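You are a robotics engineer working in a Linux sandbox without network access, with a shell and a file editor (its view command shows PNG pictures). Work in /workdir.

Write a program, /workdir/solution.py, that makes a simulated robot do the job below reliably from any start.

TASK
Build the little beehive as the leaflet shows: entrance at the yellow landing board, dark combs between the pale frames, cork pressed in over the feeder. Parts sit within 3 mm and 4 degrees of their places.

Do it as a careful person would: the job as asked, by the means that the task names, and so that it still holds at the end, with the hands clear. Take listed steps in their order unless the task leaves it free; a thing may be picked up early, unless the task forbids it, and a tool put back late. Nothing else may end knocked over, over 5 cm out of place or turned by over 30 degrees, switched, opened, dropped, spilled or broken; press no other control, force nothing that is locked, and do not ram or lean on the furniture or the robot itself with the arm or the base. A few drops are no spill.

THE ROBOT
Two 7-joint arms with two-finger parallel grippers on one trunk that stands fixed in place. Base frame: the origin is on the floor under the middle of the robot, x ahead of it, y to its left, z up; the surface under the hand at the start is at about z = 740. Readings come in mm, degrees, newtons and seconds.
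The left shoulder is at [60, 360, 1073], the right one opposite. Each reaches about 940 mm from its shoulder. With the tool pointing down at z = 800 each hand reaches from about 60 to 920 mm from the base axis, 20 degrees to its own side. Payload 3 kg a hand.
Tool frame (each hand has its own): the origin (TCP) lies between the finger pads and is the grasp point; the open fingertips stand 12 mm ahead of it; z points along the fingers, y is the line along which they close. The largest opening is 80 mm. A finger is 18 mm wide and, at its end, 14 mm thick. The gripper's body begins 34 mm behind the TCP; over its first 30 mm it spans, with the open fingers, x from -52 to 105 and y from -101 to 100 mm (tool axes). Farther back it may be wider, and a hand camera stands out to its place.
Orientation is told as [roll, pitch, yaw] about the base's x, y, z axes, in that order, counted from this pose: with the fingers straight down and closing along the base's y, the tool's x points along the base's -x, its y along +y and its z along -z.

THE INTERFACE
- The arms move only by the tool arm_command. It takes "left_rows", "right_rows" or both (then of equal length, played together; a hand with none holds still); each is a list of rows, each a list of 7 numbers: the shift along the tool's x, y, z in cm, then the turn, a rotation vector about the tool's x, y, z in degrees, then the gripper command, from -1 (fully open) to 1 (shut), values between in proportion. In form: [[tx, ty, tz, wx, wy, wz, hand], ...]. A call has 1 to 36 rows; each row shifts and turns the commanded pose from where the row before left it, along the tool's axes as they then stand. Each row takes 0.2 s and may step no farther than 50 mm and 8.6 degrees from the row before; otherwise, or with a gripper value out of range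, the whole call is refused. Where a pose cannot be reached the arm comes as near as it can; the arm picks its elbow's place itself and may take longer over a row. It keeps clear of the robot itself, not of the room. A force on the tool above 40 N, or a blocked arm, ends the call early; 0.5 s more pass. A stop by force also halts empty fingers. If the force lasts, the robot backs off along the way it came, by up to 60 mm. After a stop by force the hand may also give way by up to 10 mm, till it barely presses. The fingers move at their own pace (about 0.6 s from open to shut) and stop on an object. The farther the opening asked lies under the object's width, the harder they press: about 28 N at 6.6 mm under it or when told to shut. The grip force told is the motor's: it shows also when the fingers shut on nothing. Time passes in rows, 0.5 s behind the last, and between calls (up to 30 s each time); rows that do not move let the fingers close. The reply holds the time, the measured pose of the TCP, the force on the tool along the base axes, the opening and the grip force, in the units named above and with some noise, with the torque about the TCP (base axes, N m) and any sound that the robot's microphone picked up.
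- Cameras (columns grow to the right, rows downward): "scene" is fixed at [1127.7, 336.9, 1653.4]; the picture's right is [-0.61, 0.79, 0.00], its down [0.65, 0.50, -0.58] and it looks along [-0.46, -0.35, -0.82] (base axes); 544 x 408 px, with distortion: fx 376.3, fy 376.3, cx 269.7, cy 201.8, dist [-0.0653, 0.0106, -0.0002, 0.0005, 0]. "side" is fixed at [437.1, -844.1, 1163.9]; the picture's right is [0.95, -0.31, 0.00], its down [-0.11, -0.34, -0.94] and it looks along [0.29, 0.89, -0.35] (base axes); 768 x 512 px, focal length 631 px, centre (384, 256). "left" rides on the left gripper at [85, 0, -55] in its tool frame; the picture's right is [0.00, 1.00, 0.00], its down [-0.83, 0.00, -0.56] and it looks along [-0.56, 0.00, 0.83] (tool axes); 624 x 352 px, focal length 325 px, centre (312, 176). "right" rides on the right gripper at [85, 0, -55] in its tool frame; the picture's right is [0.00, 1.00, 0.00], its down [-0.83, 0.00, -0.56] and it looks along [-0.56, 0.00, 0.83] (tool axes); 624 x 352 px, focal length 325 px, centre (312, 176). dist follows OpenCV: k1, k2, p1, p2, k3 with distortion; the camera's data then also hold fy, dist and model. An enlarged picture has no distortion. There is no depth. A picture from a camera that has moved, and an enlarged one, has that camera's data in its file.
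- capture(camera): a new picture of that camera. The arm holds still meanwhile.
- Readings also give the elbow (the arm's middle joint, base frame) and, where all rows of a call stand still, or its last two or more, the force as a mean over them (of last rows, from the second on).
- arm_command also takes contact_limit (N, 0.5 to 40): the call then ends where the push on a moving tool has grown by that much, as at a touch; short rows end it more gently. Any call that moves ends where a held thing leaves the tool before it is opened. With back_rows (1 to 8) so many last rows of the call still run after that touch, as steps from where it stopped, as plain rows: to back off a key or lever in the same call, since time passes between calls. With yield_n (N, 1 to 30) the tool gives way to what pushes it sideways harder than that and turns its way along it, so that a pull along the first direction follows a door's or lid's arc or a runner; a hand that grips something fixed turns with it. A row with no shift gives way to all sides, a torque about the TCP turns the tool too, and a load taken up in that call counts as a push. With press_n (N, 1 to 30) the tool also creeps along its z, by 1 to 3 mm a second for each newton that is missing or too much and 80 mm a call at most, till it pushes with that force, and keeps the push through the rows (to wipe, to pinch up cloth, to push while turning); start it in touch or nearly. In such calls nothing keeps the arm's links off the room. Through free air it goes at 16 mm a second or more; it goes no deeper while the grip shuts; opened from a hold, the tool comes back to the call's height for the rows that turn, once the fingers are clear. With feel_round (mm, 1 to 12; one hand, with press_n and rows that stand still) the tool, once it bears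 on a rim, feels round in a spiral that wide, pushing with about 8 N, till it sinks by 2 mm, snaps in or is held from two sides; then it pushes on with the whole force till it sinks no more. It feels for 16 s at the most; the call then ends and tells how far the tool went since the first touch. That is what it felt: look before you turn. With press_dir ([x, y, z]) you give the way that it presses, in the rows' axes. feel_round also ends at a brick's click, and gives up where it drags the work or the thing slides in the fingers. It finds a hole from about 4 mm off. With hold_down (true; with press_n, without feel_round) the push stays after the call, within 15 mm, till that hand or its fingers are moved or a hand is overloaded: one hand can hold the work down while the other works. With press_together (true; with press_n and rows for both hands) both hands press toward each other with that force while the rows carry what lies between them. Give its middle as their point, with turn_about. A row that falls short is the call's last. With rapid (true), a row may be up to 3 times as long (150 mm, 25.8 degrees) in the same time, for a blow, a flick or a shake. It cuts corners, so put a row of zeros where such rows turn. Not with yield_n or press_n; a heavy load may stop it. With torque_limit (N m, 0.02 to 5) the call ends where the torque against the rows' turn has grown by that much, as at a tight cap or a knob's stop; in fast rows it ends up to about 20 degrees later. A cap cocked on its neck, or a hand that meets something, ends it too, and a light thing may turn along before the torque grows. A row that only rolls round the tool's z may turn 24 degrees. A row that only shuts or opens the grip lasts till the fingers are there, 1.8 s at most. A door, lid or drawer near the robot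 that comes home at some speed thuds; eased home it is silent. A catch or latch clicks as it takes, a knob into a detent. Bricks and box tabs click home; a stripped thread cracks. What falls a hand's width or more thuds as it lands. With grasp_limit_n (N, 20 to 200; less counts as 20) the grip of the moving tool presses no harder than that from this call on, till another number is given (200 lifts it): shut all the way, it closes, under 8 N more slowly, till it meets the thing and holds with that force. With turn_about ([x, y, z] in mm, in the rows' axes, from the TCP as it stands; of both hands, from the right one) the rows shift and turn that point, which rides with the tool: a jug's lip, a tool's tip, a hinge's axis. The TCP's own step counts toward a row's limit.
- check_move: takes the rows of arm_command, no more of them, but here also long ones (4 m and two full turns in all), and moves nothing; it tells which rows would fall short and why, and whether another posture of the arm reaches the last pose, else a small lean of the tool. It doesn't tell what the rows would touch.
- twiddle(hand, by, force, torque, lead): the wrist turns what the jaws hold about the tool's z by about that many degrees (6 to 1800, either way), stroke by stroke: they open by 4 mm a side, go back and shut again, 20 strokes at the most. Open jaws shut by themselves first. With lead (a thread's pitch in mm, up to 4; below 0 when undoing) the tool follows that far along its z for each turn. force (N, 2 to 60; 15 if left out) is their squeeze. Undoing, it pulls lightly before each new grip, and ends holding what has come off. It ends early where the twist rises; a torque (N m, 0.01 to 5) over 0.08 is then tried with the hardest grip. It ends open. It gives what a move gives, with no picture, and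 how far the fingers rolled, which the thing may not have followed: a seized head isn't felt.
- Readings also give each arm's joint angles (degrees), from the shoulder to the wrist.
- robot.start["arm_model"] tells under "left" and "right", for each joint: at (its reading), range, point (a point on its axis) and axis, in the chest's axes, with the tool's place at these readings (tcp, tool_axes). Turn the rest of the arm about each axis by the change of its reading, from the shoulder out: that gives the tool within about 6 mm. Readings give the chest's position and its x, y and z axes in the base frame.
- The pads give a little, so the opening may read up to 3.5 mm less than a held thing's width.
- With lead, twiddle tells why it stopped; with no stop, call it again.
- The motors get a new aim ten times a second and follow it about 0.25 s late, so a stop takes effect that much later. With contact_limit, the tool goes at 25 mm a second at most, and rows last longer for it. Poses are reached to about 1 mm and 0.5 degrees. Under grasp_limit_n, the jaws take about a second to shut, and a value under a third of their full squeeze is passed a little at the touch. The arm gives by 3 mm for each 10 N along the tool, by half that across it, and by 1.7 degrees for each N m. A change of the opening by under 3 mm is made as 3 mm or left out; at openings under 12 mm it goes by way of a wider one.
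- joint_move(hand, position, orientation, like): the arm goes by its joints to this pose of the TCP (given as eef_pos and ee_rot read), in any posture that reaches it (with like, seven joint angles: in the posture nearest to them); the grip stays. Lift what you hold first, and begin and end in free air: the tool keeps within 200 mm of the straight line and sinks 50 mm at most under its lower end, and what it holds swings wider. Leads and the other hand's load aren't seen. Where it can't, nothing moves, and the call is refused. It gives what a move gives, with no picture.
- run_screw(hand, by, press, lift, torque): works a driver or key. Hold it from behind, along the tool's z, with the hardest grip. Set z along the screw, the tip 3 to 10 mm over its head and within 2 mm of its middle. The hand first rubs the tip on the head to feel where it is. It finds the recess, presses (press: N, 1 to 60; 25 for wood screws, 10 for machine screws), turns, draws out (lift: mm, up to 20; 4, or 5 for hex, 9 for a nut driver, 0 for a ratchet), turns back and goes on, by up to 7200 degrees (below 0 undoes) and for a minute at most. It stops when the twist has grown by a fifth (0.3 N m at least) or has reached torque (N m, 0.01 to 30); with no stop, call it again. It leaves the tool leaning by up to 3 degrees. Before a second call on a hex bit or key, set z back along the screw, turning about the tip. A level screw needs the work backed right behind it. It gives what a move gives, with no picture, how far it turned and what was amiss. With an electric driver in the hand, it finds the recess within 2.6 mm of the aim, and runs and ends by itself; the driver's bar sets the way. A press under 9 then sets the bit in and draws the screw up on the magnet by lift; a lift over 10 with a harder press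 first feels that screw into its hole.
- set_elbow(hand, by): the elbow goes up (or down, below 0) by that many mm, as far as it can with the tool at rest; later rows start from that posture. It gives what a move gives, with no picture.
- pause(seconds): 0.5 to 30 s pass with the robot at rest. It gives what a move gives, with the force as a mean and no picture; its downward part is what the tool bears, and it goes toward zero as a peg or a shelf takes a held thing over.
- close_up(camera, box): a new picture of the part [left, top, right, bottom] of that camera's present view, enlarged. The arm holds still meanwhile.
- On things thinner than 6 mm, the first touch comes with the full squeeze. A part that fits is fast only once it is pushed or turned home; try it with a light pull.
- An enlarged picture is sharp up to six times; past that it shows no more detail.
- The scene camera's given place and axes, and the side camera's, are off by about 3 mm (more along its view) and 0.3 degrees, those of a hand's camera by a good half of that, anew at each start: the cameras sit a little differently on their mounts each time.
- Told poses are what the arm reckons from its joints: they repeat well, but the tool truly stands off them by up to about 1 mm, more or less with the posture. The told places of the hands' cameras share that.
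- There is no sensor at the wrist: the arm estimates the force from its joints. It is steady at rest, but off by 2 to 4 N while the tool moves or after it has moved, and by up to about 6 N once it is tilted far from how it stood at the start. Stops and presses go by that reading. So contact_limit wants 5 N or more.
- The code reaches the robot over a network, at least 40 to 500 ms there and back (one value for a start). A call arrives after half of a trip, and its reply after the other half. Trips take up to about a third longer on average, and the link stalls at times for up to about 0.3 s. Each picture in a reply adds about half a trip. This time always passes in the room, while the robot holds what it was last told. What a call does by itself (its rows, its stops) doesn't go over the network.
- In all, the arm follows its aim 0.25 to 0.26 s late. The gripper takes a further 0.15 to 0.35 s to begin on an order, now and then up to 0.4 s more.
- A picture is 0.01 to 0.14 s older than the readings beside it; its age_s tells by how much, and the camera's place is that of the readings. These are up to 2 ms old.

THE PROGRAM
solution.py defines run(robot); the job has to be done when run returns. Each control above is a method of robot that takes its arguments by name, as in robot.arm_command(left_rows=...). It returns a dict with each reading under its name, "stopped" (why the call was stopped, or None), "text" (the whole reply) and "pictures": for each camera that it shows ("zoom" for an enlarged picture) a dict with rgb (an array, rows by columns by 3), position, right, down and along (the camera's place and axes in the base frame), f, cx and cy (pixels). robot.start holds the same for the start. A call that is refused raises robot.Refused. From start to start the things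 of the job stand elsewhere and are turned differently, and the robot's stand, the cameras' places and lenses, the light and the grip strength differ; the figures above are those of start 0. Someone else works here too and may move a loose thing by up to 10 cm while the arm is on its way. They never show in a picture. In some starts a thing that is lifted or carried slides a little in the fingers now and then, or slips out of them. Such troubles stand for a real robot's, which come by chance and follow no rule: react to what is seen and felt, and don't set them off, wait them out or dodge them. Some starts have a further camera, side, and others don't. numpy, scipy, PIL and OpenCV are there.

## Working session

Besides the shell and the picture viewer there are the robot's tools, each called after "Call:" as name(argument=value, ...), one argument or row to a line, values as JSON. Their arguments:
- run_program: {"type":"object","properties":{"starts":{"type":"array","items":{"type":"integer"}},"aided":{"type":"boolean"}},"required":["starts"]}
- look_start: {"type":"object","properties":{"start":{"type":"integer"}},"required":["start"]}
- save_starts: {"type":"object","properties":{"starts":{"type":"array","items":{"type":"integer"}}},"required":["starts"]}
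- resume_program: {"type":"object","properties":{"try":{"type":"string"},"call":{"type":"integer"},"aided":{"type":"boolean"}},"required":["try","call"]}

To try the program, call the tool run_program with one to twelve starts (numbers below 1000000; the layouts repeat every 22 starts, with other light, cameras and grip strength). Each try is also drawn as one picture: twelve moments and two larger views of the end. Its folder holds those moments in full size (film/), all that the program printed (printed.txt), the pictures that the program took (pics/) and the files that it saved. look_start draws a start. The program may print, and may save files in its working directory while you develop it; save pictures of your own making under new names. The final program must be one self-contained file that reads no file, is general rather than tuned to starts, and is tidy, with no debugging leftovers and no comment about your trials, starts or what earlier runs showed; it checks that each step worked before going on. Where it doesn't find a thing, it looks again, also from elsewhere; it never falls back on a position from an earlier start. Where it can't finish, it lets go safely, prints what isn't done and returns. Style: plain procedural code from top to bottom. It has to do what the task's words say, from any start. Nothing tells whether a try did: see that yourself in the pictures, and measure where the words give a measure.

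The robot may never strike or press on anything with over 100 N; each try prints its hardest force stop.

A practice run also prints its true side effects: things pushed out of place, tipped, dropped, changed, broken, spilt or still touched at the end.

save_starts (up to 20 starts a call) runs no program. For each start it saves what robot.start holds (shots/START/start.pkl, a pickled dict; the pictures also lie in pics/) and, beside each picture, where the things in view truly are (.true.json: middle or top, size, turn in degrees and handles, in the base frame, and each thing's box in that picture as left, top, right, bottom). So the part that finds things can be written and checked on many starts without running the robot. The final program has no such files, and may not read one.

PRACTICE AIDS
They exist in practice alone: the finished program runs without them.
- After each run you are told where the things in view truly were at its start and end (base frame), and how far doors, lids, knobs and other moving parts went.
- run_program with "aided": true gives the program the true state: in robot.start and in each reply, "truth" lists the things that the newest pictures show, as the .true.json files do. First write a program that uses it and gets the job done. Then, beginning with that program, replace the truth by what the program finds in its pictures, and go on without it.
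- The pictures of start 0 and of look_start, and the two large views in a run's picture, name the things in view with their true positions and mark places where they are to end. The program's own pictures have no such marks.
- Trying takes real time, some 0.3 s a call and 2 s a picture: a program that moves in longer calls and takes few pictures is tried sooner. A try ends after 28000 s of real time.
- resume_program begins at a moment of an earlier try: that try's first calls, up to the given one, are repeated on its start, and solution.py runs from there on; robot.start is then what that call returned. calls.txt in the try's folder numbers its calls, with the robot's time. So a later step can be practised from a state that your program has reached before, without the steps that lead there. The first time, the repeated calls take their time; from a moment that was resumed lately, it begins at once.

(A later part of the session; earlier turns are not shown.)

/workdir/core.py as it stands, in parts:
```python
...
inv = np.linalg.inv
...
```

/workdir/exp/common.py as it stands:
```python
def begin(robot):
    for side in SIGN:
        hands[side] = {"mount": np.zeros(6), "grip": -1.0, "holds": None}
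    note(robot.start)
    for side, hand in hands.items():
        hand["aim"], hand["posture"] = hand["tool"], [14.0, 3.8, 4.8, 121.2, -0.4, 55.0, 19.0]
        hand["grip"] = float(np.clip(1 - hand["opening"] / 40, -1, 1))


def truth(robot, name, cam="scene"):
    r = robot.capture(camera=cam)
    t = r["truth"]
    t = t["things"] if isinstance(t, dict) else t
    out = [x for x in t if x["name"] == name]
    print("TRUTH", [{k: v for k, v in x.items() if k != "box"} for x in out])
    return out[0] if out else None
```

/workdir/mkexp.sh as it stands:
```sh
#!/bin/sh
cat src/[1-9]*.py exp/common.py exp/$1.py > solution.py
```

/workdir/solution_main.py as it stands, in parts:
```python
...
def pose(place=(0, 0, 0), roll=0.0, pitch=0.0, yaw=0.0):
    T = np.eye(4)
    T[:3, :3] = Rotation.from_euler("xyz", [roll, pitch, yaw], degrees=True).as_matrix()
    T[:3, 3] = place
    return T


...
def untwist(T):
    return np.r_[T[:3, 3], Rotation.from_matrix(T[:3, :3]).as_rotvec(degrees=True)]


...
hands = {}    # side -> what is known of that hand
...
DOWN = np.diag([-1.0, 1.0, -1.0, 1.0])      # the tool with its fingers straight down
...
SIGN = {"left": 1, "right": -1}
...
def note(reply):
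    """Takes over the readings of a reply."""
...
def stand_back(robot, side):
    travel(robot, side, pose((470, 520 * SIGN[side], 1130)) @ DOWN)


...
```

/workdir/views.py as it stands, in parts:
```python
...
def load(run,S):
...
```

```bash
cd /workdir && for d in runs/01[5-9]_*; do grep -n -B3 "slipped out" $d/printed.txt | grep -v "^--" | cut -c1-210 | sed "s|^|$(basename $d) |"; done | tail -70; grep -n "check_move" -A6 exp/*.py | head -40; cat replay.py views.py
```

```text
015_start0 304-  #221 t408.9 r n8 [ 629.1 -241.1  842.1   -0.1    0.1   -5. ] err [ 0.1  0.1 -0.   0.1  0.1  0.2] F [-0.9 -0.2  1.7] w 32.5 
015_start0 305-  #222 t410.2 r n1 [ 629.1 -241.   842.    -0.     0.1   -5. ] err [ 0.1  0.2  0.1 -0.   0.1  0.2] F [-0.9  0.   1.7] w 15.4 
015_start0 306-  #223 t411.7 r n4 [ 628.7 -241.   870.4   -0.1    0.1   -5. ] err [ 0.5  0.1 -0.3  0.1  0.1  0.2] F [-0.8 -0.2  0.3] w 0.0 stopped in row 4 (right hand): the held thing left the tool; the commanded pose is
015_start0 307:Setback: the comb 2 slipped out of the fingers
016_start4 375-  #265 t443.2 r n1 [ 622.4 -309.4  842.1   -0.2   -0.4    2.8] err [-1.  -0.8 -0.1  0.2 -0.4 -0.3] F [-1.2  0.9  0.7] w 14.9 
016_start4 376-  #266 t444.6 r n4 [ 621.9 -308.7  870.7   -0.2   -0.4    2.9] err [-0.5 -0.1 -0.7  0.2 -0.4 -0.4] F [-0.4  1.3 -1.2] w 14.9 
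016_start4 377-  #267 t446.3 r n7 [ 621.6 -308.9  976.8   -0.2   -0.3    2.8] err [-0.2 -0.3  3.2  0.2 -0.3 -0.3] F [ 1.6  2.3 -2. ] w 0.0 stopped in row 6 (right hand): the held thing left the tool; the commanded pose is
016_start4 378:Setback: the pale frame 2 slipped out of the fingers
016_start6 142-  #112 t248.3 l n1 [729.2 214.2 837.1  -0.1   0.  -60. ] err [-0.   0.1 -0.1  0.1 -0.  -0.1] F [0.4 0.9 0. ] w 8.9 
016_start6 143-  #113 t249.8 l n4 [729.1 214.1 864.3  -0.1   0.  -60. ] err [-0.1 -0.   0.7  0.1 -0.  -0.1] F [0.4 1.6 0.1] w 8.9 
016_start6 144-  #114 t251.4 l n7 [729.  213.9 976.   -0.1   0.  -60. ] err [-0.2 -0.2  4.   0.1 -0.  -0.1] F [ 0.1 -0.1 -1.4] w 0.0 stopped in row 6 (left hand): the held thing left the tool; the commanded pose is now th
016_start6 145:Setback: the entrance wall slipped out of the fingers
017_start2 210-  #190 t376.4 r n8 [ 644.9 -248.3  841.8   -0.1    0.    -3.8] err [0.4 0.  0.2 0.1 0.  0.1] F [1.3 0.3 0.5] w 32.2 
017_start2 211-  #191 t377.6 r n1 [ 644.9 -248.4  841.8   -0.2    0.    -3.9] err [ 0.4 -0.1  0.2  0.2  0.   0.2] F [1.3 0.1 0.5] w 15.1 
017_start2 212-  #192 t378.9 r n4 [ 645.1 -248.2  869.8   -0.1    0.    -3.8] err [0.2 0.1 0.2 0.1 0.  0.1] F [0.3 1.9 0.3] w 0.0 stopped in row 4 (right hand): the held thing left the tool; the commanded pose 
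017_start2 213:Setback: the comb 1 slipped out of the fingers
017_start4 71-  #64 t153.8 l n8 [807.7 306.4 835.5  -0.   -0.1  95.9] err [ 0.2  0.1 -0.5  0.  -0.1  0.1] F [ 1.9 -0.8  2.9] w 31.9 
017_start4 72-  #65 t155.0 l n1 [807.6 306.5 835.6   0.1   0.   95.9] err [ 0.1  0.2 -0.6 -0.1 -0.   0.1] F [ 1.5 -0.8  3.1] w 15.5 
017_start4 73-  #66 t156.4 l n4 [807.3 306.7 862.3  -0.   -0.1  95.9] err [-0.1  0.4  0.7  0.  -0.1  0.1] F [ 1.1 -2.1 -1.4] w 8.1 
017_start4 74:Setback: the long wall 1 slipped out of the fingers
017_start4 248-  #224 t415.9 r n8 [ 614.5 -158.8  841.9   -0.2    0.1    2.3] err [0.2 0.2 0.1 0.2 0.1 0.2] F [-0.5  0.2  0.5] w 32.2 
017_start4 249-  #225 t416.9 r n1 [ 614.5 -158.7  841.9   -0.1    0.1    2.3] err [0.2 0.3 0.1 0.1 0.1 0.2] F [-0.6  0.4  0.4] w 15.2 
017_start4 250-  #226 t418.3 r n4 [ 614.7 -159.2  870.    -0.2    0.1    2.3] err [ 0.1 -0.2 -0.   0.2  0.1  0.2] F [-0.9  0.8 -1.9] w 0.0 stopped in row 4 (right hand): the held thing left the tool; the commanded pose 
017_start4 251:Setback: the comb 1 slipped out of the fingers
017_start4 288-  #261 t469.8 r n8 [ 617.1 -208.8  841.7   -0.2    0.1    2.7] err [-0.3  0.2  0.3  0.2  0.1 -0.2] F [0.4 0.9 0.3] w 32.2 
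017_start4 289-  #262 t471.0 r n1 [ 617.2 -208.7  841.6   -0.1    0.1    2.7] err [-0.4  0.3  0.4  0.1  0.1 -0.2] F [0.5 1.2 0.2] w 15.2 
017_start4 290-  #263 t472.6 r n4 [ 616.8 -208.8  870.1   -0.2    0.1    2.7] err [ 0.   0.2 -0.1  0.2  0.1 -0.2] F [-0.5  1.2 -3.1] w 0.0 stopped in row 4 (right hand): the held thing left the tool; the commanded pose 
017_start4 291:Setback: the comb 2 slipped out of the fingers
019_start52 30-  #20 t51.1 l n1 [635.9  25.6 764.6  -0.2   0.2  -1. ] err [ 0.3  0.3 -0.1  0.2  0.2  0.2] F [-0.1 -2.8  1.6] w 25.9 
019_start52 31-  #21 t52.6 l n4 [636.   25.7 792.4  -0.2   0.3  -1. ] err [0.2 0.4 0.1 0.2 0.3 0.2] F [-1.5 -2.1 -2.3] w 25.9 
019_start52 32-  #22 t54.1 l n9 [635.6  25.9 888.8  -0.2   0.2  -1. ] err [ 0.6  0.6 91.2  0.2  0.2  0.2] F [-3.1 -1.4  0.6] w 0.0 stopped in row 5 (left hand): the held thing left the tool; the commanded pose i
019_start52 33:Setback: the cover slipped out of the fingers
019_start52 170-  #154 t322.9 l n1 [769.  307.8 838.   -0.2   0.  -60.7] err [ 0.2  0.4 -0.9  0.2  0.   0.1] F [ 0.3 -2.7  2. ] w 9.0 
019_start52 171-  #155 t324.4 l n4 [768.8 308.2 866.4  -0.2   0.  -60.7] err [ 0.6  0.4 -1.3  0.2  0.   0.1] F [-0.5  0.3  0.6] w 9.0 
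019_start52 172-  #156 t325.9 l n7 [768.6 307.9 939.5  -0.3   0.  -60.7] err [ 0.5  0.1 40.5  0.3  0.   0.1] F [-0.6 -1.8  0. ] w 0.0 stopped in row 4 (left hand): the held thing left the tool; the commanded pose i
019_start52 173:Setback: the vent wall slipped out of the fingers
019_start52 275-  #251 t482.6 r n1 [ 628.9 -226.3  842.    -0.1   -0.2   -2.1] err [-0.6 -0.6  0.   0.1 -0.2  0.2] F [-1.8  0.2  2. ] w 15.1 
019_start52 276-  #252 t484.0 r n4 [ 628.2 -226.2  869.9   -0.1   -0.2   -2.1] err [ 0.1 -0.6  0.1  0.1 -0.2  0.2] F [-1.   0.8 -1.2] w 15.1 
019_start52 277-  #253 t485.2 r n7 [ 628.9 -225.8  935.5   -0.1   -0.4   -2.1] err [-0.6 -0.1 44.5  0.1 -0.4  0.2] F [-1.2  0.  -0.3] w 0.0 stopped in row 4 (right hand): the held thing left the tool; the commanded pose 
019_start52 278:Setback: the comb 2 slipped out of the fingers
019_start53 30-  #20 t53.0 l n1 [645.1 -41.9 764.7   0.2   0.  -84.9] err [ 0.2  0.  -0.3 -0.2  0.  -0.3] F [1.6 1.3 3.6] w 26.0 
019_start53 31-  #21 t54.4 l n4 [644.6 -42.1 792.2   0.2   0.  -85. ] err [ 0.1 -0.5  0.2 -0.2  0.  -0.2] F [ 1.1 -0.8 -3.7] w 26.0 
019_start53 32-  #22 t55.9 l n9 [644.9 -41.9 888.6   0.2   0.  -84.9] err [ 0.2 -0.2 91.4 -0.2  0.  -0.3] F [ 1.5 -0.6 -0.3] w 0.0 stopped in row 5 (left hand): the held thing left the tool; the commanded pose i
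019_start53 33:Setback: the cover slipped out of the fingers
019_start53 110-  #100 t221.5 l n4 [820.6 293.7 862.4  -0.2  -0.2 -90.4] err [-0.3  0.3  0.7  0.2 -0.2  0.1] F [ 1.1 -1.  -1.6] w 15.8 
019_start53 111-  #101 t223.5 l n7 [820.1 293.7 980.1  -0.2  -0.2 -90.4] err [-0.3 -0.2 -0.1  0.2 -0.2  0.1] F [ 1.3 -1.2 -1.8] w 15.8 
019_start53 112-  #102 t225.2 l n15 [ 787.3  173.4 1000.5    0.3    0.2  -93.7] err [222.8  21.3 -10.6  -0.3   0.2  -6.3] F [ 0.7 -1.2  0.6] w 0.0 stopped in row 6 (left hand): the held thing left the tool; the commanded p
019_start53 113:Setback: the long wall 2 slipped out of the fingers
019_start55 160-  #145 t296.6 l n1 [ 745.6  279.2  836.6    0.2    0.  -101.9] err [-0.4 -0.1  0.4 -0.2  0.  -0.1] F [-1.  -0.1 -0.1] w 9.0 
019_start55 161-  #146 t297.9 l n4 [ 745.5  278.8  864.9    0.2    0.  -101.9] err [-0.8 -0.1  0.1 -0.2  0.  -0.1] F [ 0.7  0.1 -2.8] w 8.3 
019_start55 162-  #147 t299.5 l n7 [ 746.2  280.   975.3    0.4    0.  -101.9] err [ 0.5  0.3  4.7 -0.4  0.  -0.1] F [-0.1 -0.7  0.1] w 0.0 stopped in row 6 (left hand): the held thing left the tool; the commanded pose i
019_start55 163:Setback: the vent wall slipped out of the fingers
019_start55 267-  #244 t448.0 r n4 [ 643.7 -240.3  869.7   -0.2    0.    -7.4] err [ 0.8 -0.4  0.3  0.2  0.   0.1] F [-0.3  0.1 -1.1] w 15.1 
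019_start55 268-  #245 t450.0 r n7 [ 643.7 -240.   980.6   -0.2    0.    -7.4] err [ 0.9 -0.1 -0.6  0.2  0.   0.1] F [-1.2  1.2 -1.4] w 15.1 
019_start55 269-  #246 t451.4 r n13 [ 653.8 -148.8 1000.    -0.4    0.1   -8. ] err [ -12.  -191.1   -4.     0.4    0.1   -2. ] F [-0.9  0.6 -0.4] w 0.0 stopped in row 5 (right hand): the held thing left the tool; the comm
019_start55 270:Setback: the comb 2 slipped out of the fingers
019_start60 310-  #284 t582.4 r n4 [ 633.1 -353.8  869.6    0.1   -0.    -4.9] err [ 0.6  0.   0.5 -0.1  0.  -0.2] F [ 1.7 -0.3  0. ] w 15.1 
019_start60 311-  #285 t584.6 r n7 [ 632.8 -353.7  979.5    0.2    0.    -4.9] err [ 0.9  0.1  0.5 -0.2  0.  -0.2] F [ 0.3 -0.5  0. ] w 15.1 
019_start60 312-  #286 t590.3 r n28 [676.3  69.4 999.    0.3  -0.1 167.7] err [ 0.4  5.7 -3.  -0.3 -0.1  2.3] F [ 0.9 -1.6  0.1] w 0.0 stopped in row 26 (right hand): the held thing left the tool; the commanded pose
019_start60 313:Setback: the pale frame 2 slipped out of the fingers
exp/horiz.py:30:            print(robot.check_move(left_rows=rows_to(s, [H(480, 900), H(470, 745), H(512, 745)]))["text"][:600])
exp/horiz.py-31-            if jm(robot, s, H(470, 850), hands[s]["posture"]):
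exp/horiz.py-32-                print(move(robot, s, H(470, 745), H(512, 745), step=20), hands[s]["joints"])
exp/horiz.py-33-                robot.capture(camera="scene")
exp/horiz.py-34-                print(move(robot, s, H(470, 745), H(470, 950), step=20), hands[s]["joints"])
exp/horiz.py-35-                jm(robot, s, pose((520, y, 1050), yaw=-90) @ DOWN, hands[s]["posture"])
"""replay.py RUN [until] [show=call,call..]: replays solution.py on the recorded replies; overlays at measure/confirm."""
import sys,pickle,glob,cv2,numpy as np
import solution as S
run=sys.argv[1]; until=int(sys.argv[2]) if len(sys.argv)>2 else 10**6
show=set(map(int,sys.argv[3].split(','))) if len(sys.argv)>3 else set()
start,log=pickle.load(open(f'runs/{run}/replies.pkl','rb'))
pics=[f for f in sorted(glob.glob(f'runs/{run}/pics/*.png'),key=lambda f:int(f.split('/')[-1].split('_')[0])) if not f.split('/')[-1].startswith('000')]
class End(BaseException): pass
class R:
    class Refused(Exception): pass
    def __init__(s): s.start=start; s.k=0; s.p=0; s.replay=True
    def __getattr__(s,name):
        def call(**kw):
            if s.k>=min(len(log),until): raise End()
            n,r=log[s.k]; s.k+=1
            if n!=name: print('DIVERGED',s.k,n,name); raise End()
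            for p in r['pictures'].values(): p['rgb']=cv2.imread(pics[s.p])[...,::-1]; s.p+=1
            return r
        return call
VIEWS=[]
vo=S.view_of
def view_of(p,side):
    v=vo(p,side); v['rgb']=p['rgb']; VIEWS.append(v); del VIEWS[:-6]; return v
S.view_of=view_of
def overlay(v,parts,k=2):
    im=cv2.resize(np.ascontiguousarray(v['rgb'][...,::-1]),None,fx=k,fy=k,interpolation=cv2.INTER_CUBIC)
    for name,T in parts:
        e=S.find_edges(v,name,T,2); miss,scale,_,_=S.edge_misses(v,T,e)
        at=S.pixels(v,S.apply(S.inv(S.camera(v))@T,e[0]))
        ok=(e[3]>.1)&(abs(miss)<np.hypot(.85,.45*scale))
        for p,o in zip(at,ok): cv2.circle(im,tuple(int(x) for x in np.round(((p+.5)*k-.5)*16)),20,(0,255,0) if o else (0,0,255),-1,cv2.LINE_AA,4)
    return im
def hook(tag,args):
    c=S.CALLS[0]
    if c in show and tag in('measure','confirm','locate'):
        name=args[0]
        if tag=='measure': ims=[overlay(v,[(name,S.places[name]),('floor',S.places['floor'])]) for v in VIEWS[-2:]]
        else: ims=[overlay(VIEWS[-1],[(name,args[1])])]
        cv2.imwrite(f'v/r{c}.png',np.vstack(ims))
S.HOOK[0]=hook
if __name__=='__main__':
    try: S.run(R())
    except End: pass
"""views_of(run): all hand views of a run with the final calibrations (by replay of solution_main)."""
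import sys,pickle,glob,cv2,numpy as np,re
def load(run,S):
    start,log=pickle.load(open(f'runs/{run}/replies.pkl','rb'))
    pics=[f for f in sorted(glob.glob(f'runs/{run}/pics/*.png'),key=lambda f:int(f.split('/')[-1].split('_')[0])) if not f.split('/')[-1].startswith('000')]
    mounts={}
    for l in open(f'runs/{run}/printed.txt'):
        m=re.match(r'#\d+ calibrate (\w+) \w+ \[[^]]*\] \[([^]]*)\]',l)
        if m: mounts[m[1]]=np.array(m[2].split(),float)
    out={};p=0; S.hands.clear()
    for s in('left','right'): S.hands[s]={'mount':mounts.get(s,np.zeros(6)),'holds':None}
    state=dict(start)
    for k,(n,r) in enumerate(log):
        state={**state,**r}
        for cam,pic in r['pictures'].items():
            f=pics[p];p+=1
            def make(r=state,pic=pic,f=f,cam=cam):
                S.note(r); pic['rgb']=cv2.imread(f)[...,::-1]
                side=cam if cam!='zoom' else min(S.hands,key=lambda s:np.linalg.norm(S.hands[s]['tool'][:3,3]-pic['position']))
                v=S.view_of(pic,side); v['rgb']=pic['rgb']; return v
            out[k+1]=make
    return out
```

```bash
cd /workdir && ls exp runs/019_start53 runs/019_start53/film; tail -5 runs/019_start53/calls.txt; grep -h -i "check\|refus\|reach" runs/02[1-3]_start47/printed.txt | cut -c1-400 | head -20
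```

```text
exp:
common.py
corner.py
drag.py
horiz.py
knob.py
lay.py

runs/019_start53:
calls.txt
film
film.png
pics
printed.txt
replies.pkl
solution.py

runs/019_start53/film:
00_0s.png
01_20s.png
02_39s.png
03_58s.png
04_71s.png
05_91s.png
06_106s.png
07_133s.png
08_153s.png
09_180s.png
10_208s.png
11_242s.png
107 232.9 s capture
108 234.6 s arm_command
109 236.9 s joint_move
110 237.9 s arm_command
111 241.5 s arm_command
left hand would fall short: row 1, 2, 3 (row 1: joint 5, 7 at its end (1 is at the shoulder); short by 19.0 mm and 15.0 degrees; another posture of the arm reaches the last pose)
left hand would fall short: row 1, 2, 3 (row 1: joint 2, 5 at its end (1 is at the shoulder); short by 33.0 mm and 26.0 degrees; another posture of the arm reaches the last pose)
every row is in reach
every row is in reach
left hand would fall short: row 1, 2, 3 (row 1: joint 5 at its end (1 is at the shoulder); short by 30.0 mm and 27.0 degrees; another posture of the arm reaches the last pose)
left hand would fall short: row 1, 2, 3 (row 1: joint 5 at its end (1 is at the shoulder); short by 26.0 mm and 22.0 degrees; another posture of the arm reaches the last pose)
```

```bash
cd /workdir && cat exp/horiz.py exp/drag.py; cut -c1-220 runs/023_start47/printed.txt | head -90
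```

```text
def jm(robot, side, T, like=None):
    turn = Rotation.from_matrix((T @ DOWN)[:3, :3]).as_euler("xyz", degrees=True)
    try:
        kw = {} if like is None else {"like": like}
        reply = note(robot.joint_move(hand=side, position=T[:3, 3].tolist(), orientation=turn.tolist(), **kw))
        hands[side]["aim"] = T
        trace("follow", side, reply, 0)
        print("   joints", hands[side]["joints"], "elbow", reply[side + "_elbow"])
        return True
    except robot.Refused as e:
        print("refused", e)


def rows_to(side, stops):
    rows, A = [], hands[side]["aim"]
    for B in stops:
        step = untwist(inv(A) @ B); A = B
        rows.append([*map(float, step[:3] / 10), *map(float, step[3:]), hands[side]["grip"]])
    return rows


def _run(robot):
    begin(robot)
    s = "left"
    for cam in (-90, 90):
        for y in (570, 380, 200):
            print("=== cam", cam, "y", y)
            H = lambda x, z: pose((x, y, z), pitch=-90) @ pose(yaw=cam) @ DOWN
            travel(robot, s, pose((520, y, 1000), yaw=-90 if cam < 0 else 60) @ DOWN, 1000)
            print(robot.check_move(left_rows=rows_to(s, [H(480, 900), H(470, 745), H(512, 745)]))["text"][:600])
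            if jm(robot, s, H(470, 850), hands[s]["posture"]):
                print(move(robot, s, H(470, 745), H(512, 745), step=20), hands[s]["joints"])
                robot.capture(camera="scene")
                print(move(robot, s, H(470, 745), H(470, 950), step=20), hands[s]["joints"])
                jm(robot, s, pose((520, y, 1050), yaw=-90) @ DOWN, hands[s]["posture"])
def _run(robot):
    begin(robot)
    s = "left"
    t = truth(robot, "entrance wall", s)
    T = pose((652, 569, 749 + 12), yaw=0) @ DOWN
    hands[s]["grip"] = -1.0
    travel(robot, s, shift(z=10) @ T, 900)
    move(robot, s, shift(z=-4) @ T, step=2, rest=3)
    truth(robot, "entrance wall", s)
    move(robot, s, shift(x=30) @ hands[s]["aim"], step=5, rest=0)
    truth(robot, "entrance wall", s)
    A = hands[s]["aim"]
    follow(robot, s, [A @ pose(yaw=a) for a in range(3, 46, 3)])
    truth(robot, "entrance wall", s)
    move(robot, s, shift(z=-8) @ hands[s]["aim"], step=2, rest=3)
    move(robot, s, shift(x=-40) @ hands[s]["aim"], step=5, rest=3)
    truth(robot, "entrance wall", s)
    A = hands[s]["aim"]
    follow(robot, s, [A @ pose(yaw=-a) for a in range(3, 46, 3)])
    truth(robot, "entrance wall", s)
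    move(robot, s, shift(z=40) @ hands[s]["aim"], step=10, rest=3)
    T = pose((780, 560, 740 + 12), yaw=0) @ DOWN
    travel(robot, s, shift(z=10) @ T, 800)
    move(robot, s, shift(z=-10) @ T, step=2, rest=3)
    move(robot, s, shift(y=40) @ hands[s]["aim"], step=3, rest=3)
    move(robot, s, shift(y=-60) @ hands[s]["aim"], step=3, rest=3)
    move(robot, s, shift(z=40) @ hands[s]["aim"], step=10, rest=3)
=== cam -90 y 570
  #1 t51.2 l n19 [519.7 569.9 999.7   0.3   0.1 -90.2] err [-0.1 -0.3  0.3 -0.3  0.1  0.2] F [ 1.1 -2.   1.4] w 59.8 
left hand would fall short: row 1, 2, 3 (row 1: joint 5, 7 at its end (1 is at the shoulder); short by 19.0 mm and 15.0 degrees; another posture of the arm reaches the last pose)
  #3 t57.4 l n0 [469.6 570.  849.9  90.1   0.1 -90. ] err [ 0.  -0.1 -0.4 -0.1 -0.   0.1] F [-0.9  3.5  3.4] w 59.8 
   joints [-93.7  35.9  40.3 152.1 123.1  71.7  77.2] elbow [98.0, 598.9, 1291.9]
  #4 t61.5 l n16 [512.2 570.1 745.   90.1   0.1 -90. ] err [ 0.1  0.   0.2 -0.1 -0.   0.1] F [0.7 1.9 1.9] w 59.8 
True [-83.3  58.6  31.6 135.4 120.3  70.8  69. ]
  #6 t67.5 l n21 [470.2 569.8 949.8  90.1   0.1 -90. ] err [-0.2 -0.2  0.2 -0.1 -0.   0.1] F [-0.3  3.1  2.2] w 59.8 
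True [-100.7    5.7   55.9  161.1  133.5   75.8   97.8]
  #7 t74.1 l n0 [ 520.2  570.  1049.9    0.1    0.1  -90.2] err [ 0.   0.2  0.1 -0.1  0.1  0.2] F [-0.4 -0.3  1.3] w 59.8 
   joints [ 77.9 -82.6 -69.  122.  -72.3 103.3 -66.8] elbow [71.1, 679.1, 1143.0]
=== cam -90 y 380
  #8 t75.2 l n1 [ 519.8  570.2 1090.4    0.3    0.   -90.1] err [ 0.2 -0.2 -0.4 -0.3 -0.   0.1] F [-0.6  0.1  1.2] w 59.8 
  #9 t77.2 l n0 [ 520.   379.5 1090.     0.1    0.2  -90.2] err [-0.5  0.   0.  -0.1  0.2  0.2] F [-0.5 -2.6 -1.8] w 59.8 
  #10 t79.6 l n7 [519.9 380.  999.8   0.1   0.1 -90.2] err [ 0.  -0.1  0.2 -0.1  0.1  0.2] F [-0.2 -0.9  1.2] w 59.8 
left hand would fall short: row 1, 2, 3 (row 1: joint 2, 5 at its end (1 is at the shoulder); short by 33.0 mm and 26.0 degrees; another posture of the arm reaches the last pose)
  #12 t86.6 l n0 [470.1 380.1 850.4  90.2   0.1 -90. ] err [ 0.1  0.4  0.1 -0.2 -0.   0.1] F [-0.9  2.4  2.9] w 59.8 
   joints [-105.7   71.8   51.3  161.4  130.8   62.3   33.3] elbow [36.2, 682.0, 1123.0]
  #13 t90.8 l n16 [511.8 379.9 745.3  90.2   0.2 -90. ] err [-0.1  0.3 -0.2 -0.2 -0.   0.2] F [-1.8  3.4  2.6] w 59.8 
True [-92.7  85.2  41.2 143.4 123.3  64.7  34.6]
  #15 t96.6 l n21 [469.5 380.  950.3  89.8   0.1 -90. ] err [ 0.   0.3 -0.5  0.2  0.   0.1] F [-1.   4.3  2.3] w 59.8 
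True [-119.9   66.8   74.6  169.9  148.8   53.9   32.1]
  #16 t103.2 l n0 [ 519.5  379.5 1050.4   -0.1   -0.2  -90.1] err [-0.5 -0.5 -0.4  0.1 -0.2  0.1] F [1.  0.3 0.4] w 59.8 
   joints [ 72.4 -39.  -67.1 134.3 -38.3  68.5 -63. ] elbow [79.9, 549.1, 1339.1]
=== cam -90 y 200
  #17 t104.3 l n1 [ 520.   380.4 1090.3   -0.1   -0.2  -90.1] err [ 0.4  0.  -0.3  0.1 -0.2  0.1] F [-0.5 -2.8 -0.5] w 59.8 
  #18 t106.0 l n0 [ 520.   200.  1090.6   -0.2    0.   -90.1] err [ 0.   0.  -0.6  0.2  0.   0.1] F [-0.2 -0.6  0.9] w 59.8 
  #19 t108.4 l n7 [520.5 200.1 999.5  -0.2  -0.2 -90.1] err [ 0.1  0.5  0.5  0.2 -0.2  0.1] F [ 0.6 -0.3 -0.5] w 59.8 
every row is in reach
  #21 t113.9 l n0 [469.6 200.1 850.5  89.9  -0.1 -89.9] err [ 0.1  0.5 -0.4  0.1  0.1 -0.1] F [0.  3.5 2.2] w 59.8 
   joints [  83.    31.9  -35.9  157.6 -130.6   78.6  105. ] elbow [135.0, 144.2, 1306.0]
  #22 t118.0 l n16 [511.9 200.3 744.8  89.9  -0.1 -89.8] err [ 0.3 -0.2 -0.1  0.1  0.2 -0.1] F [0.3 2.5 3.3] w 59.8 
True [  73.3   55.8  -27.1  140.2 -127.5   78.9  113.2]
  #24 t123.9 l n21 [470.1 199.7 949.9  89.9  -0.1 -89.8] err [-0.3 -0.1  0.1  0.1  0.2 -0.1] F [-1.2  3.7  2.3] w 59.8 
True [  84.5   -1.1  -48.7  166.8 -143.3   79.1   81.1]
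  #25 t128.1 l n0 [ 519.9  199.7 1050.2    0.2    0.1  -90. ] err [-0.3 -0.1 -0.2 -0.2  0.1  0. ] F [-0.2 -0.5 -1. ] w 59.8 
   joints [ 91.4 -25.1 -67.3 131.  -26.6  61.8 -50.6] elbow [139.0, 463.0, 1373.1]
=== cam 90 y 570
  #26 t129.3 l n1 [ 519.9  199.6 1090.2    0.    -0.1  -90. ] err [-0.4 -0.1 -0.2  0.  -0.1  0. ] F [ 0.  -0.8 -0.3] w 59.8 
  #27 t133.2 l n0 [ 520.4  570.2 1090.3   -0.3    0.1   59.9] err [-0.4 -0.2 -0.3  0.3  0.1  0.1] F [-0.5 -1.   0.5] w 59.8 
  #28 t135.5 l n7 [520.3 570.  999.8  -0.2   0.   59.8] err [-0.1 -0.3  0.2  0.2  0.   0.2] F [-0.4 -1.8  1.1] w 59.8 
every row is in reach
  #30 t140.6 l n0 [469.8 570.  850.3 -90.1   0.   90.1] err [ 0.  -0.3 -0.2  0.1 -0.1  0. ] F [-1.   1.8  3. ] w 59.8 
   joints [-113.    51.3   54.6  150.2  117.3   55.6 -111.4] elbow [13.9, 641.2, 1232.9]
  #31 t144.8 l n16 [511.6 569.6 744.5 -90.1   0.   90. ] err [ 0.4  0.5 -0.4  0.1  0.  -0. ] F [-1.   3.5  5.2] w 59.8 
True [ -98.4   69.2   42.   134.   113.5   57.2 -117.2]
  #33 t150.7 l n21 [469.9 570.1 949.8 -90.1   0.   90.1] err [-0.1  0.2 -0.1  0.1 -0.1  0. ] F [-1.   2.6  3. ] w 59.8 
True [-131.2   36.9   80.5  157.7  125.4   52.2  -99.7]
  #34 t157.7 l n0 [ 520.6  570.2 1049.4   -0.1    0.2  -90.1] err [0.2 0.6 0.6 0.1 0.2 0.1] F [-0.9 -1.3  0.4] w 59.8 
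   joints [ 78.  -82.4 -69.1 121.9 -72.3 103.4 -66.7] elbow [71.0, 679.0, 1143.9]
=== cam 90 y 380
  #35 t158.9 l n1 [ 520.1  569.7 1090.8    0.1    0.1  -90. ] err [-0.3  0.1 -0.8 -0.1  0.1  0. ] F [-0.5  0.4  1. ] w 59.8 
  #36 t163.6 l n0 [ 520.1  380.  1090.     0.1    0.2   59.8] err [-0.  -0.1  0.  -0.1  0.2  0.2] F [ 1.5 -1.5  0.3] w 59.8 
  #37 t166.0 l n7 [520.1 380.3 999.5   0.1   0.2  59.7] err [-0.3  0.1  0.5 -0.1  0.2  0.3] F [-0.8 -0.8 -1.5] w 59.8 
left hand would fall short: row 1, 2, 3 (row 1: joint 5 at its end (1 is at the shoulder); short by 30.0 mm and 27.0 degrees; another posture of the arm reaches the last pose)
  #39 t170.8 l n0 [469.7 380.7 849.4 -89.9  -0.2  90. ] err [-0.7  0.6 -0.3 -0.1 -0.   0.2] F [-1.9  3.1  3.9] w 59.8 
   joints [ -76.1  -80.2  131.4  161.7 -131.4   63.6  -24.3] elbow [43.0, 33.9, 1073.0]
  #40 t175.1 l n16 [512.1 379.9 744.8 -89.9   0.   90. ] err [ 0.1  0.2  0.1 -0.1  0.  -0. ] F [-0.7  3.2  2.4] w 59.8 
True [ -94.   -86.   139.9  144.3 -126.7   71.3  -31.9]
  #42 t181.4 l n21 [469.8 380.3 950.1 -89.9   0.   90. ] err [-0.3 -0.1 -0.2 -0.1  0.  -0. ] F [-0.8  3.7  2.2] w 59.8 
True [ -63.7  -80.1  113.3  170.2 -149.2   55.6  -16.5]
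  #43 t187.7 l n0 [ 520.2  380.1 1050.1    0.     0.   -90.1] err [ 0.1  0.2 -0.1  0.   0.   0.1] F [-0.4 -1.4  0.8] w 59.8 
   joints [ 72.2 -38.6 -67.  134.4 -38.3  68.2 -63.1] elbow [80.1, 547.0, 1340.1]
=== cam 90 y 200
  #44 t188.8 l n1 [ 520.   380.4 1090.3    0.1    0.   -90.1] err [ 0.4  0.  -0.3 -0.1 -0.   0.1] F [ 0.7 -1.4 -0.2] w 59.8 
  #45 t193.2 l n0 [ 520.2  200.  1090.1   -0.1    0.1   60.1] err [-0.1 -0.2 -0.1  0.1  0.1 -0.1] F [ 1.3  0.5 -0.4] w 59.8 
  #46 t195.5 l n7 [520.3 199.7 999.4  -0.1   0.2  60. ] err [ 0.1 -0.4  0.6  0.1  0.2 -0. ] F [ 1.1 -1.8 -0.3] w 59.8 
left hand would fall short: row 1, 2, 3 (row 1: joint 5 at its end (1 is at the shoulder); short by 26.0 mm and 22.0 degrees; another posture of the arm reaches the last pose)
  #48 t201.2 l n0 [470.2 199.7 850.1 -89.9  -0.1  89.9] err [ 0.3 -0.1  0.2 -0.1  0.1  0.1] F [-0.8  2.3  2.3] w 59.8 
   joints [ 123.    70.4  -59.6  152.4 -119.1   41.7  -51.1] elbow [-49.9, 60.1, 1139.0]
  #49 t205.3 l n16 [511.9 199.9 745.3 -89.9   0.   89.9] err [ 0.1 -0.3 -0.1 -0.1  0.1  0. ] F [-0.5  3.6  2. ] w 59.8 
True [ 109.2   83.7  -47.9  136.3 -112.    45.3  -49.3]
  #51 t211.1 l n21 [470.2 200.  950.  -89.9   0.   89.9] err [ 0.   0.   0.2 -0.1  0.1  0. ] F [0.  3.1 1.6] w 59.8 
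True [ 133.8   63.   -80.2  159.1 -132.5   35.8  -54.7]
  #52 t215.1 l n0 [ 520.2  200.3 1050.4   -0.2   -0.1  -89.9] err [ 0.3  0.2 -0.4  0.2 -0.1 -0.1] F [ 0.4 -0.8  0.1] w 59.8 
   joints [ 68.7 -13.3 -47.8 131.7 -11.3  58.  -62.1] elbow [109.8, 400.0, 1393.0]
                                                                                                                                                                                                                            
```

```bash
cd /workdir && python3 -c "
import pickle,numpy as np
s,log=pickle.load(open('runs/023_start47/replies.pkl','rb'))
for n,r in log:
    if n=='check_move': print({k:v for k,v in r.items()}); break
s,log=pickle.load(open('runs/019_start53/replies.pkl','rb'))
import json; print(json.dumps(s['arm_model'])[:3000]); print([k for k in s])
"; cut -c1-200 runs/021_start47/printed.txt | head -50
```

```text
{'stopped': None, 'text': 'left hand would fall short: row 1, 2, 3 (row 1: joint 5, 7 at its end (1 is at the shoulder); short by 19.0 mm and 15.0 degrees; another posture of the arm reaches the last pose)', 'left hand would fall short': 'row 1, 2, 3 (row 1: joint 5, 7 at its end (1 is at the shoulder); short by 19.0 mm and 15.0 degrees; another posture of the arm reaches the last pose)', 'truth': [{'name': 'hive floor', 'centre': [878.0, 11.0, 802.0], 'size': [252.0, 154.0, 125.0], 'yaw': -95.0, 'tilt': 0, 'foot_top_z': [740.0, 865.0]}, {'name': 'long wall', 'centre': [719.0, 320.0, 802.0], 'size': [177.0, 16.0, 105.0], 'yaw': 102.0, 'tilt': 0, 'foot_top_z': [750.0, 855.0]}, {'name': 'long wall', 'centre': [770.0, 331.0, 802.0], 'size': [177.0, 16.0, 105.0], 'yaw': 102.0, 'tilt': 0, 'foot_top_z': [750.0, 855.0]}, {'name': 'entrance wall', 'centre': [652.0, 569.0, 744.0], 'size': [117.0,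 9.0, 105.0], 'yaw': -90.0, 'tilt': 90, 'foot_top_z': [740.0, 749.0]}, {'name': 'vent wall', 'centre': [672.0, 310.0, 802.0], 'size': [117.0, 9.0, 105.0], 'yaw': -78.0, 'tilt': 0, 'foot_top_z': [750.0, 855.0]}, {'name': 'foundation frame', 'centre': [612.0, -369.0, 794.0], 'size': [121.0, 16.0, 89.0], 'yaw': -1.0, 'tilt': 0, 'foot_top_z': [750.0, 839.0]}, {'name': 'comb frame', 'centre': [614.0, -219.0, 794.0], 'size': [121.0, 16.0, 89.0], 'yaw': -1.0, 'tilt': 0, 'foot_top_z': [750.0, 839.0]}, {'name': 'comb frame', 'centre': [614.0, -169.0, 794.0], 'size': [121.0, 16.0, 89.0], 'yaw': -1.0, 'tilt': 0, 'foot_top_z': [750.0, 839.0]}, {'name': 'foundation frame', 'centre': [613.0, -319.0, 794.0], 'size': [121.0, 16.0, 89.0], 'yaw': -1.0, 'tilt': 0, 'foot_top_z': [750.0, 839.0]}, {'name': 'frame feeder', 'centre': [613.0, -269.0, 794.0], 'size': [121.0, 24.0, 89.0], 'yaw': -1.0, 'tilt': 0, 'foot_top_z': [750.0, 839.0]}, {'name': 'inner cover', 'centre': [673.0, 21.0, 757.0], 'size': [214.0, 154.0, 34.0], 'yaw': -87.0, 'tilt': 0, 'foot_top_z': [740.0, 774.0]}, {'name': 'hive roof', 'centre': [832.0, -304.0, 780.0], 'size': [248.0, 190.0, 81.0], 'yaw': -109.0, 'tilt': 0, 'foot_top_z': [740.0, 821.0]}, {'name': 'cork', 'centre': [608.0, 184.0, 752.0], 'size': [30.0, 30.0, 25.0], 'yaw': -84.0, 'tilt': 0, 'foot_top_z': [740.0, 765.0]}, {'name': 'slotted stand', 'centre': [697.0, 316.0, 754.0], 'size': [110.0, 200.0, 28.0], 'yaw': -78.0, 'tilt': 0, 'foot_top_z': [740.0, 768.0]}], 'pictures': {}}
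{"left": {"at": [15.86, -12.12, 6.13, 129.16, 1.45, 62.88, 21.19], "range": [[-164.0, 164.0], [-99.0, 99.0], [-164.0, 164.0], [6.0, 174.0], [-164.0, 164.0], [-33.0, 179.0], [-209.0, 119.0]], "point": [[60.0, 360.0, 0.0], [60.0, 360.0, 0.0], [-3.8, 378.1, 309.0], [70.9, 347.7, 326.2], [423.9, 208.6, 224.7], [423.9, 208.6, 224.7], [506.0, 176.8, 117.7]], "axis": [[0.0, 0.0, -1.0], [0.2733, 0.9619, 0.0], [0.2019, -0.0574, -0.9777], [0.3721, 0.9279, 0.0224], [-0.83, 0.3219, 0.4555], [0.3615, 0.9324, -0.0001], [-0.0003, 0.0002, 1.0]], "slides": [false, false, false, false, false, false, false], "tcp": [506.1, 176.8, 17.7], "tool_axes": [[-1.0, 0.0001, -0.0003], [0.0002, 1.0, -0.0002], [0.0003, -0.0002, -1.0]]}, "right": {"at": [9.4, -8.85, 4.98, 131.2, 0.91, 57.64, 13.83], "range": [[-164.0, 164.0], [-99.0, 99.0], [-164.0, 164.0], [6.0, 174.0], [-164.0, 164.0], [-33.0, 179.0], [-209.0, 119.0]], "point": [[60.0, -360.0, 0.0], [60.0, -360.0, 0.0], [12.0, -367.9, 312.2], [91.0, -347.6, 324.9], [448.5, -258.2, 188.9], [448.5, -258.2, 188.9], [533.8, -237.2, 81.8]], "axis": [[0.0, 0.0, 1.0], [-0.1634, 0.9866, 0.0], [-0.1518, -0.0251, 0.9881], [-0.2474, 0.9688, -0.0133], [0.82, 0.202, -0.5356], [-0.2392, 0.971, 0.0], [-0.0005, -0.0001, -1.0]], "slides": [false, false, false, false, false, false, false], "tcp": [533.8, -237.2, -18.2], "tool_axes": [[-1.0, 0.0, 0.0005], [0.0, 1.0, -0.0001], [-0.0005, -0.0001, -1.0]]}}
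['stopped', 'text', 'time', 'left_eef_pos', 'left_ee_rot', 'left_contact_force', 'left_wrist_torque', 'left_gripper_width', 'left_grip_force', 'left_joint angles', 'left_elbow', 'right_eef_pos', 'right_ee_rot', 'right_contact_force', 'right_wrist_torque', 'right_gripper_width', 'right_grip_force', 'right_joint angles', 'right_elbow', 'chest position', 'chest axes', 'arm_model']
TRUTH [{'name': 'entrance wall', 'centre': [652.0, 569.0, 744.0], 'size': [117.0, 9.0, 105.0], 'yaw': -90.0, 'tilt': 90, 'foot_top_z': [740.0, 749.0]}]
  #2 t52.1 l n18 [615.1 525.7 772.6   0.    0.   45.1] err [ 0.2 -0.3  0.6  0.   0.  -0.1] F [ 0.5 -0.2 -0.6] w 79.8 
  #3 t54.4 l n7 [615.  525.8 752.8   0.    0.   45.1] err [ 0.2 -0.1  0.4  0.   0.  -0.1] F [-0.5 -1.7  1.3] w 79.8 
  #4 t60.2 l n8 [614.9 525.7 752.8   0.    0.   45.1] err [ 0.4 -0.1  0.4  0.   0.  -0.1] F [-0.7 -1.8  1.1] w 0.0 
TRUTH [{'name': 'entrance wall', 'centre': [674.0, 592.0, 744.0], 'size': [117.0, 9.0, 105.0], 'yaw': -90.0, 'tilt': 90, 'foot_top_z': [740.0, 749.0]}]
  #6 t62.7 l n4 [615.4 525.5 767.5   0.    0.   45.1] err [ 0.2 -0.6  0.7  0.   0.  -0.1] F [-0.4 -2.1  1. ] w 0.0 
TRUTH [{'name': 'entrance wall', 'centre': [674.0, 592.0, 744.0], 'size': [117.0, 9.0, 105.0], 'yaw': -90.0, 'tilt': 90, 'foot_top_z': [740.0, 749.0]}]
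  #8 t65.0 l n4 [615.4 525.6 783.1   0.    0.   45.1] err [ 0.1 -0.6  0.1  0.   0.  -0.1] F [-0.5 -1.2 -0.5] w 0.0 
TRUTH [{'name': 'entrance wall', 'centre': [674.0, 592.0, 744.0], 'size': [117.0, 9.0, 105.0], 'yaw': -90.0, 'tilt': 90, 'foot_top_z': [740.0, 749.0]}]
  #10 t67.5 l n4 [615.3 525.7 797.5   0.    0.   45.1] err [ 0.1 -0.4  0.7  0.   0.  -0.1] F [ 0.4 -1.  -1.1] w 0.0 
TRUTH [{'name': 'entrance wall', 'centre': [674.0, 592.0, 744.0], 'size': [117.0, 9.0, 105.0], 'yaw': -90.0, 'tilt': 90, 'foot_top_z': [740.0, 749.0]}]
                                                                                                                                                                                                        
```

```bash
cd /workdir && cat > exp/horiz2.py <<'EOF'
def jm(robot, side, T, like=None):
    turn = Rotation.from_matrix((T @ DOWN)[:3, :3]).as_euler("xyz", degrees=True)
    try:
        kw = {} if like is None else {"like": like}
        reply = note(robot.joint_move(hand=side, position=T[:3, 3].tolist(), orientation=turn.tolist(), **kw))
        hands[side]["aim"] = T
        print("   t", reply["time"], "joints", hands[side]["joints"], "elbow", reply[side + "_elbow"], reply["stopped"])
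        return True
    except robot.Refused as e:
        print("   refused", e)


def rows_to(side, stops):
    rows, A = [], hands[side]["aim"]
    for B in stops:
        step = untwist(inv(A) @ B); A = B
        rows.append([*map(float, step[:3] / 10), *map(float, step[3:]), hands[side]["grip"]])
    return rows


def _run(robot):
    for side in SIGN:
        hands[side] = {"mount": np.zeros(6), "grip": -1.0, "holds": None}
    note(robot.start)
    for hand in hands.values():
        hand["aim"], hand["posture"] = hand["tool"], hand["joints"].tolist()
    stand_back(robot, "left"); stand_back(robot, "right")
    for s, ys in (("left", (190, 330, 450)), ("right", (-580, -200))):
      for cam in (-90, 90):
        for y in ys:
            print("===", s, "cam", cam, "y", y)
            H = lambda x, z, yaw=0, dy=0: pose((x, y + dy, z), yaw=yaw) @ pose(pitch=-90) @ pose(yaw=cam) @ DOWN
            if jm(robot, s, H(620, 1050), hands[s]["posture"]):
                for yaw in (0, -20, 20):
                    print("   ", yaw, robot.check_move(**{s + "_rows": rows_to(s, [H(480, 900, yaw), H(470, 745, yaw), H(512, 745, yaw), H(512, 800, yaw), H(620, 980, yaw), H(620, 1050)])})["text"][:200])
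                jm(robot, s, pose((600, y, 1080), yaw=-60 * SIGN[s]) @ DOWN, hands[s]["posture"])
      stand_back(robot, s)
EOF
sh mkexp.sh horiz2
```

```text
(no output)
```

Call:
run_program(
  starts=[47],
  aided=true,
)

```text
start 47: the program ran to its end; ended at 111 s after 48 calls; force stops 0; side effects: none; picture: runs/024_start47/film.png
truly, at the start (base frame, mm): hive floor middle [878.0, 11.0, 802.0], turned -95.0 degrees; long wall middle [720.0, 320.0, 802.0], turned 102.0 degrees; long wall middle [771.0, 331.0, 802.0], turned 102.0 degrees; entrance wall middle [622.0, 300.0, 802.0], turned -78.0 degrees; vent wall middle [673.0, 310.0, 802.0], turned -78.0 degrees; foundation frame middle [612.0, -369.0, 794.0], turned -1.0 degrees; comb frame middle [614.0, -219.0, 794.0], turned -1.0 degrees; comb frame middle [614.0, -169.0, 794.0], turned -1.0 degrees; foundation frame middle [613.0, -319.0, 794.0], turned -1.0 degrees; frame feeder middle [613.0, -269.0, 794.0], turned -1.0 degrees; inner cover middle [673.0, 21.0, 757.0], turned -87.0 degrees; hive roof middle [832.0, -304.0, 780.0], turned -109.0 degrees; cork middle [608.0, 184.0, 752.0], turned -84.0 degrees; slotted stand middle [613.0, -269.0, 754.0], turned -1.0 degrees; slotted stand middle [698.0, 316.0, 754.0], turned -78.0 degrees
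truly, at the end (base frame, mm): hive floor middle [878.0, 11.0, 802.0], turned -95.0 degrees; long wall middle [720.0, 320.0, 802.0], turned 102.0 degrees; long wall middle [771.0, 331.0, 802.0], turned 102.0 degrees; entrance wall middle [622.0, 300.0, 802.0], turned -78.0 degrees; vent wall middle [673.0, 310.0, 802.0], turned -78.0 degrees; foundation frame middle [612.0, -369.0, 794.0], turned -1.0 degrees; comb frame middle [614.0, -219.0, 794.0], turned -1.0 degrees; comb frame middle [614.0, -169.0, 794.0], turned -1.0 degrees; foundation frame middle [613.0, -319.0, 794.0], turned -1.0 degrees; frame feeder middle [613.0, -269.0, 794.0], turned -1.0 degrees; inner cover middle [673.0, 21.0, 757.0], turned -87.0 degrees; hive roof middle [832.0, -304.0, 780.0], turned -109.0 degrees; cork middle [608.0, 184.0, 752.0], turned -84.0 degrees
-520.  1130.2   -0.2    0.     0.2] err [ 0.2  0.  -0.2  0.2 -0.  -0.2] F [ 1.  -1.6 -0.5] w 80.0
```

```bash
cd /workdir && cut -c1-230 runs/024_start47/printed.txt | head -90
```

```text
  #1 t3.6 l n14 [ 470.2  520.2 1129.6    0.     0.     0. ] err [-0.2  0.2  0.4  0.   0.   0. ] F [-0.8 -1.5  0. ] w 80.0 
  #2 t7.6 r n15 [ 470.5 -520.  1130.8    0.     0.     0. ] err [-0.5  0.  -0.8  0.   0.   0. ] F [-1.4  1.  -1.1] w 80.0 
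=== left cam -90 y 190
   t 12.1 joints [  20.3    0.2    2.3  142.6 -152.3   56.3   73.9] elbow [137.1, 327.8, 1388.9] None
    0 every row is in reach
    -20 left hand would fall short: row 5, 6 (row 5: joint 5, 7 at its end (1 is at the shoulder); short by 107.0 mm and 1.0 degrees; another posture of the arm reaches the last pose)
    20 every row is in reach
   t 18.2 joints [-37.9   5.   56.8 113.7  -4.7  63.6 -39.2] elbow [160.1, 350.0, 1383.9] None
=== left cam -90 y 330
   refused it found no way there; nothing moved
=== left cam -90 y 450
   t 23.8 joints [ 68.8 -19.9 -82.1 145.1 163.8  49.2  80.5] elbow [101.0, 480.0, 1374.1] None
    0 every row is in reach
    -20 every row is in reach
    20 left hand would fall short: row 1, 6 (row 1: joint 5 at its end (1 is at the shoulder); short by 201.0 mm and 20.0 degrees; another posture of the arm reaches the last pose)
   t 30.3 joints [  3.4  -0.3 -12.9 117.4   0.2  63.1 -69.6] elbow [139.9, 373.9, 1389.0] None
=== left cam 90 y 190
   t 35.1 joints [  18.1   -0.1    4.3  142.5 -152.6   55.5 -106.3] elbow [136.0, 329.1, 1389.1] None
    0 every row is in reach
    -20 left hand would fall short: row 6 (row 6: joint 2, 5 at its end (1 is at the shoulder); short by 70.0 mm and 19.0 degrees; another posture of the arm reaches the last pose)
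    20 every row is in reach
   t 41.1 joints [-40.1   5.4  59.1 113.6  -5.4  63.7 -38.7] elbow [161.0, 352.0, 1384.0] None
=== left cam 90 y 330
   refused it found no way there; nothing moved
=== left cam 90 y 450
   t 46.9 joints [ 68.4 -19.6 -81.8 145.1 163.8  49.1 -99.2] elbow [101.0, 477.9, 1375.1] None
    0 every row is in reach
    -20 every row is in reach
    20 left hand would fall short: row 1, 6 (row 1: joint 5 at its end (1 is at the shoulder); short by 201.0 mm and 20.0 degrees; another posture of the arm reaches the last pose)
   t 53.3 joints [  8.9  -0.5 -18.3 117.8  -0.2  62.5 -69.4] elbow [139.1, 373.9, 1390.0] None
  #23 t57.1 l n14 [ 470.   520.6 1130.5   -0.    -0.1   -0.1] err [ 0.   0.6 -0.5  0.  -0.1  0.1] F [ 1.8 -0.7  1.3] w 80.0 
=== right cam -90 y -580
   t 61.9 joints [-15.3   3.1 -13.  138.9 145.6  57.4 -69.3] elbow [148.9, -404.0, 1384.0] None
    0 every row is in reach
    -20 right hand would fall short: row 5 (row 5: joint 5 at its end (1 is at the shoulder); short by 5.0 mm and 0.0 degrees; another posture of the arm reaches the last pose)
    20 every row is in reach
   t 69.6 joints [ 93.2 -81.5 -69.  103.8 -76.  108.  -39.2] elbow [154.0, -663.1, 1149.0] None
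=== right cam -90 y -200
   t 74.0 joints [  25.3   -0.6   -4.   143.2 -153.9   55.5 -105.6] elbow [134.1, -331.1, 1390.2] None
    0 every row is in reach
    -20 every row is in reach
    20 right hand would fall short: row 6 (row 6: joint 2, 5 at its end (1 is at the shoulder); short by 70.0 mm and 19.0 degrees; another posture of the arm reaches the last pose)
   t 80.1 joints [-44.3   5.1  62.3 114.   -4.9  63.8 -39.9] elbow [159.1, -354.0, 1384.0] None
=== right cam 90 y -580
   t 84.8 joints [-110.4   32.    84.2  135.   142.8   39.8   85.6] elbow [76.0, -552.0, 1337.0] None
    0 every row is in reach
    -20 right hand would fall short: row 5 (row 5: joint 5 at its end (1 is at the shoulder); short by 5.0 mm and 0.0 degrees; another posture of the arm reaches the last pose)
    20 every row is in reach
   t 93.7 joints [ 93.  -81.5 -68.9 103.9 -76.  107.8 -39.2] elbow [153.0, -664.0, 1149.0] None
=== right cam 90 y -200
   t 98.0 joints [  28.2   -0.4   -7.   143.2 -153.9   55.7   74.5] elbow [135.0, -331.0, 1390.0] None
    0 every row is in reach
    -20 every row is in reach
    20 right hand would fall short: row 5, 6 (row 5: joint 5, 7 at its end (1 is at the shoulder); short by 127.0 mm and 0.0 degrees; another posture of the arm reaches the last pose)
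   t 104.2 joints [-43.1   4.6  61.  114.3  -4.5  63.6 -40.1] elbow [157.0, -351.9, 1385.0] None
  #44 t105.4 r n1 [ 599.9 -200.1 1089.7   -0.1    0.1   59.9] err [0.1 0.  0.3 0.1 0.1 0.1] F [ 0.  -0.7 -2. ] w 80.0 
  #45 t109.2 r n0 [ 469.7 -520.1 1130.3   -0.2    0.     0.2] err [ 0.3 -0.1 -0.3  0.2 -0.  -0.2] F [ 1.1 -1.7 -0.7] w 80.0 
  #46 t110.5 r n2 [ 469.8 -520.  1130.2   -0.2    0.     0.2] err [ 0.2  0.  -0.2  0.2 -0.  -0.2] F [ 1.  -1.6 -0.5] w 80.0 
                                                                                                                                                                                                                                      
```

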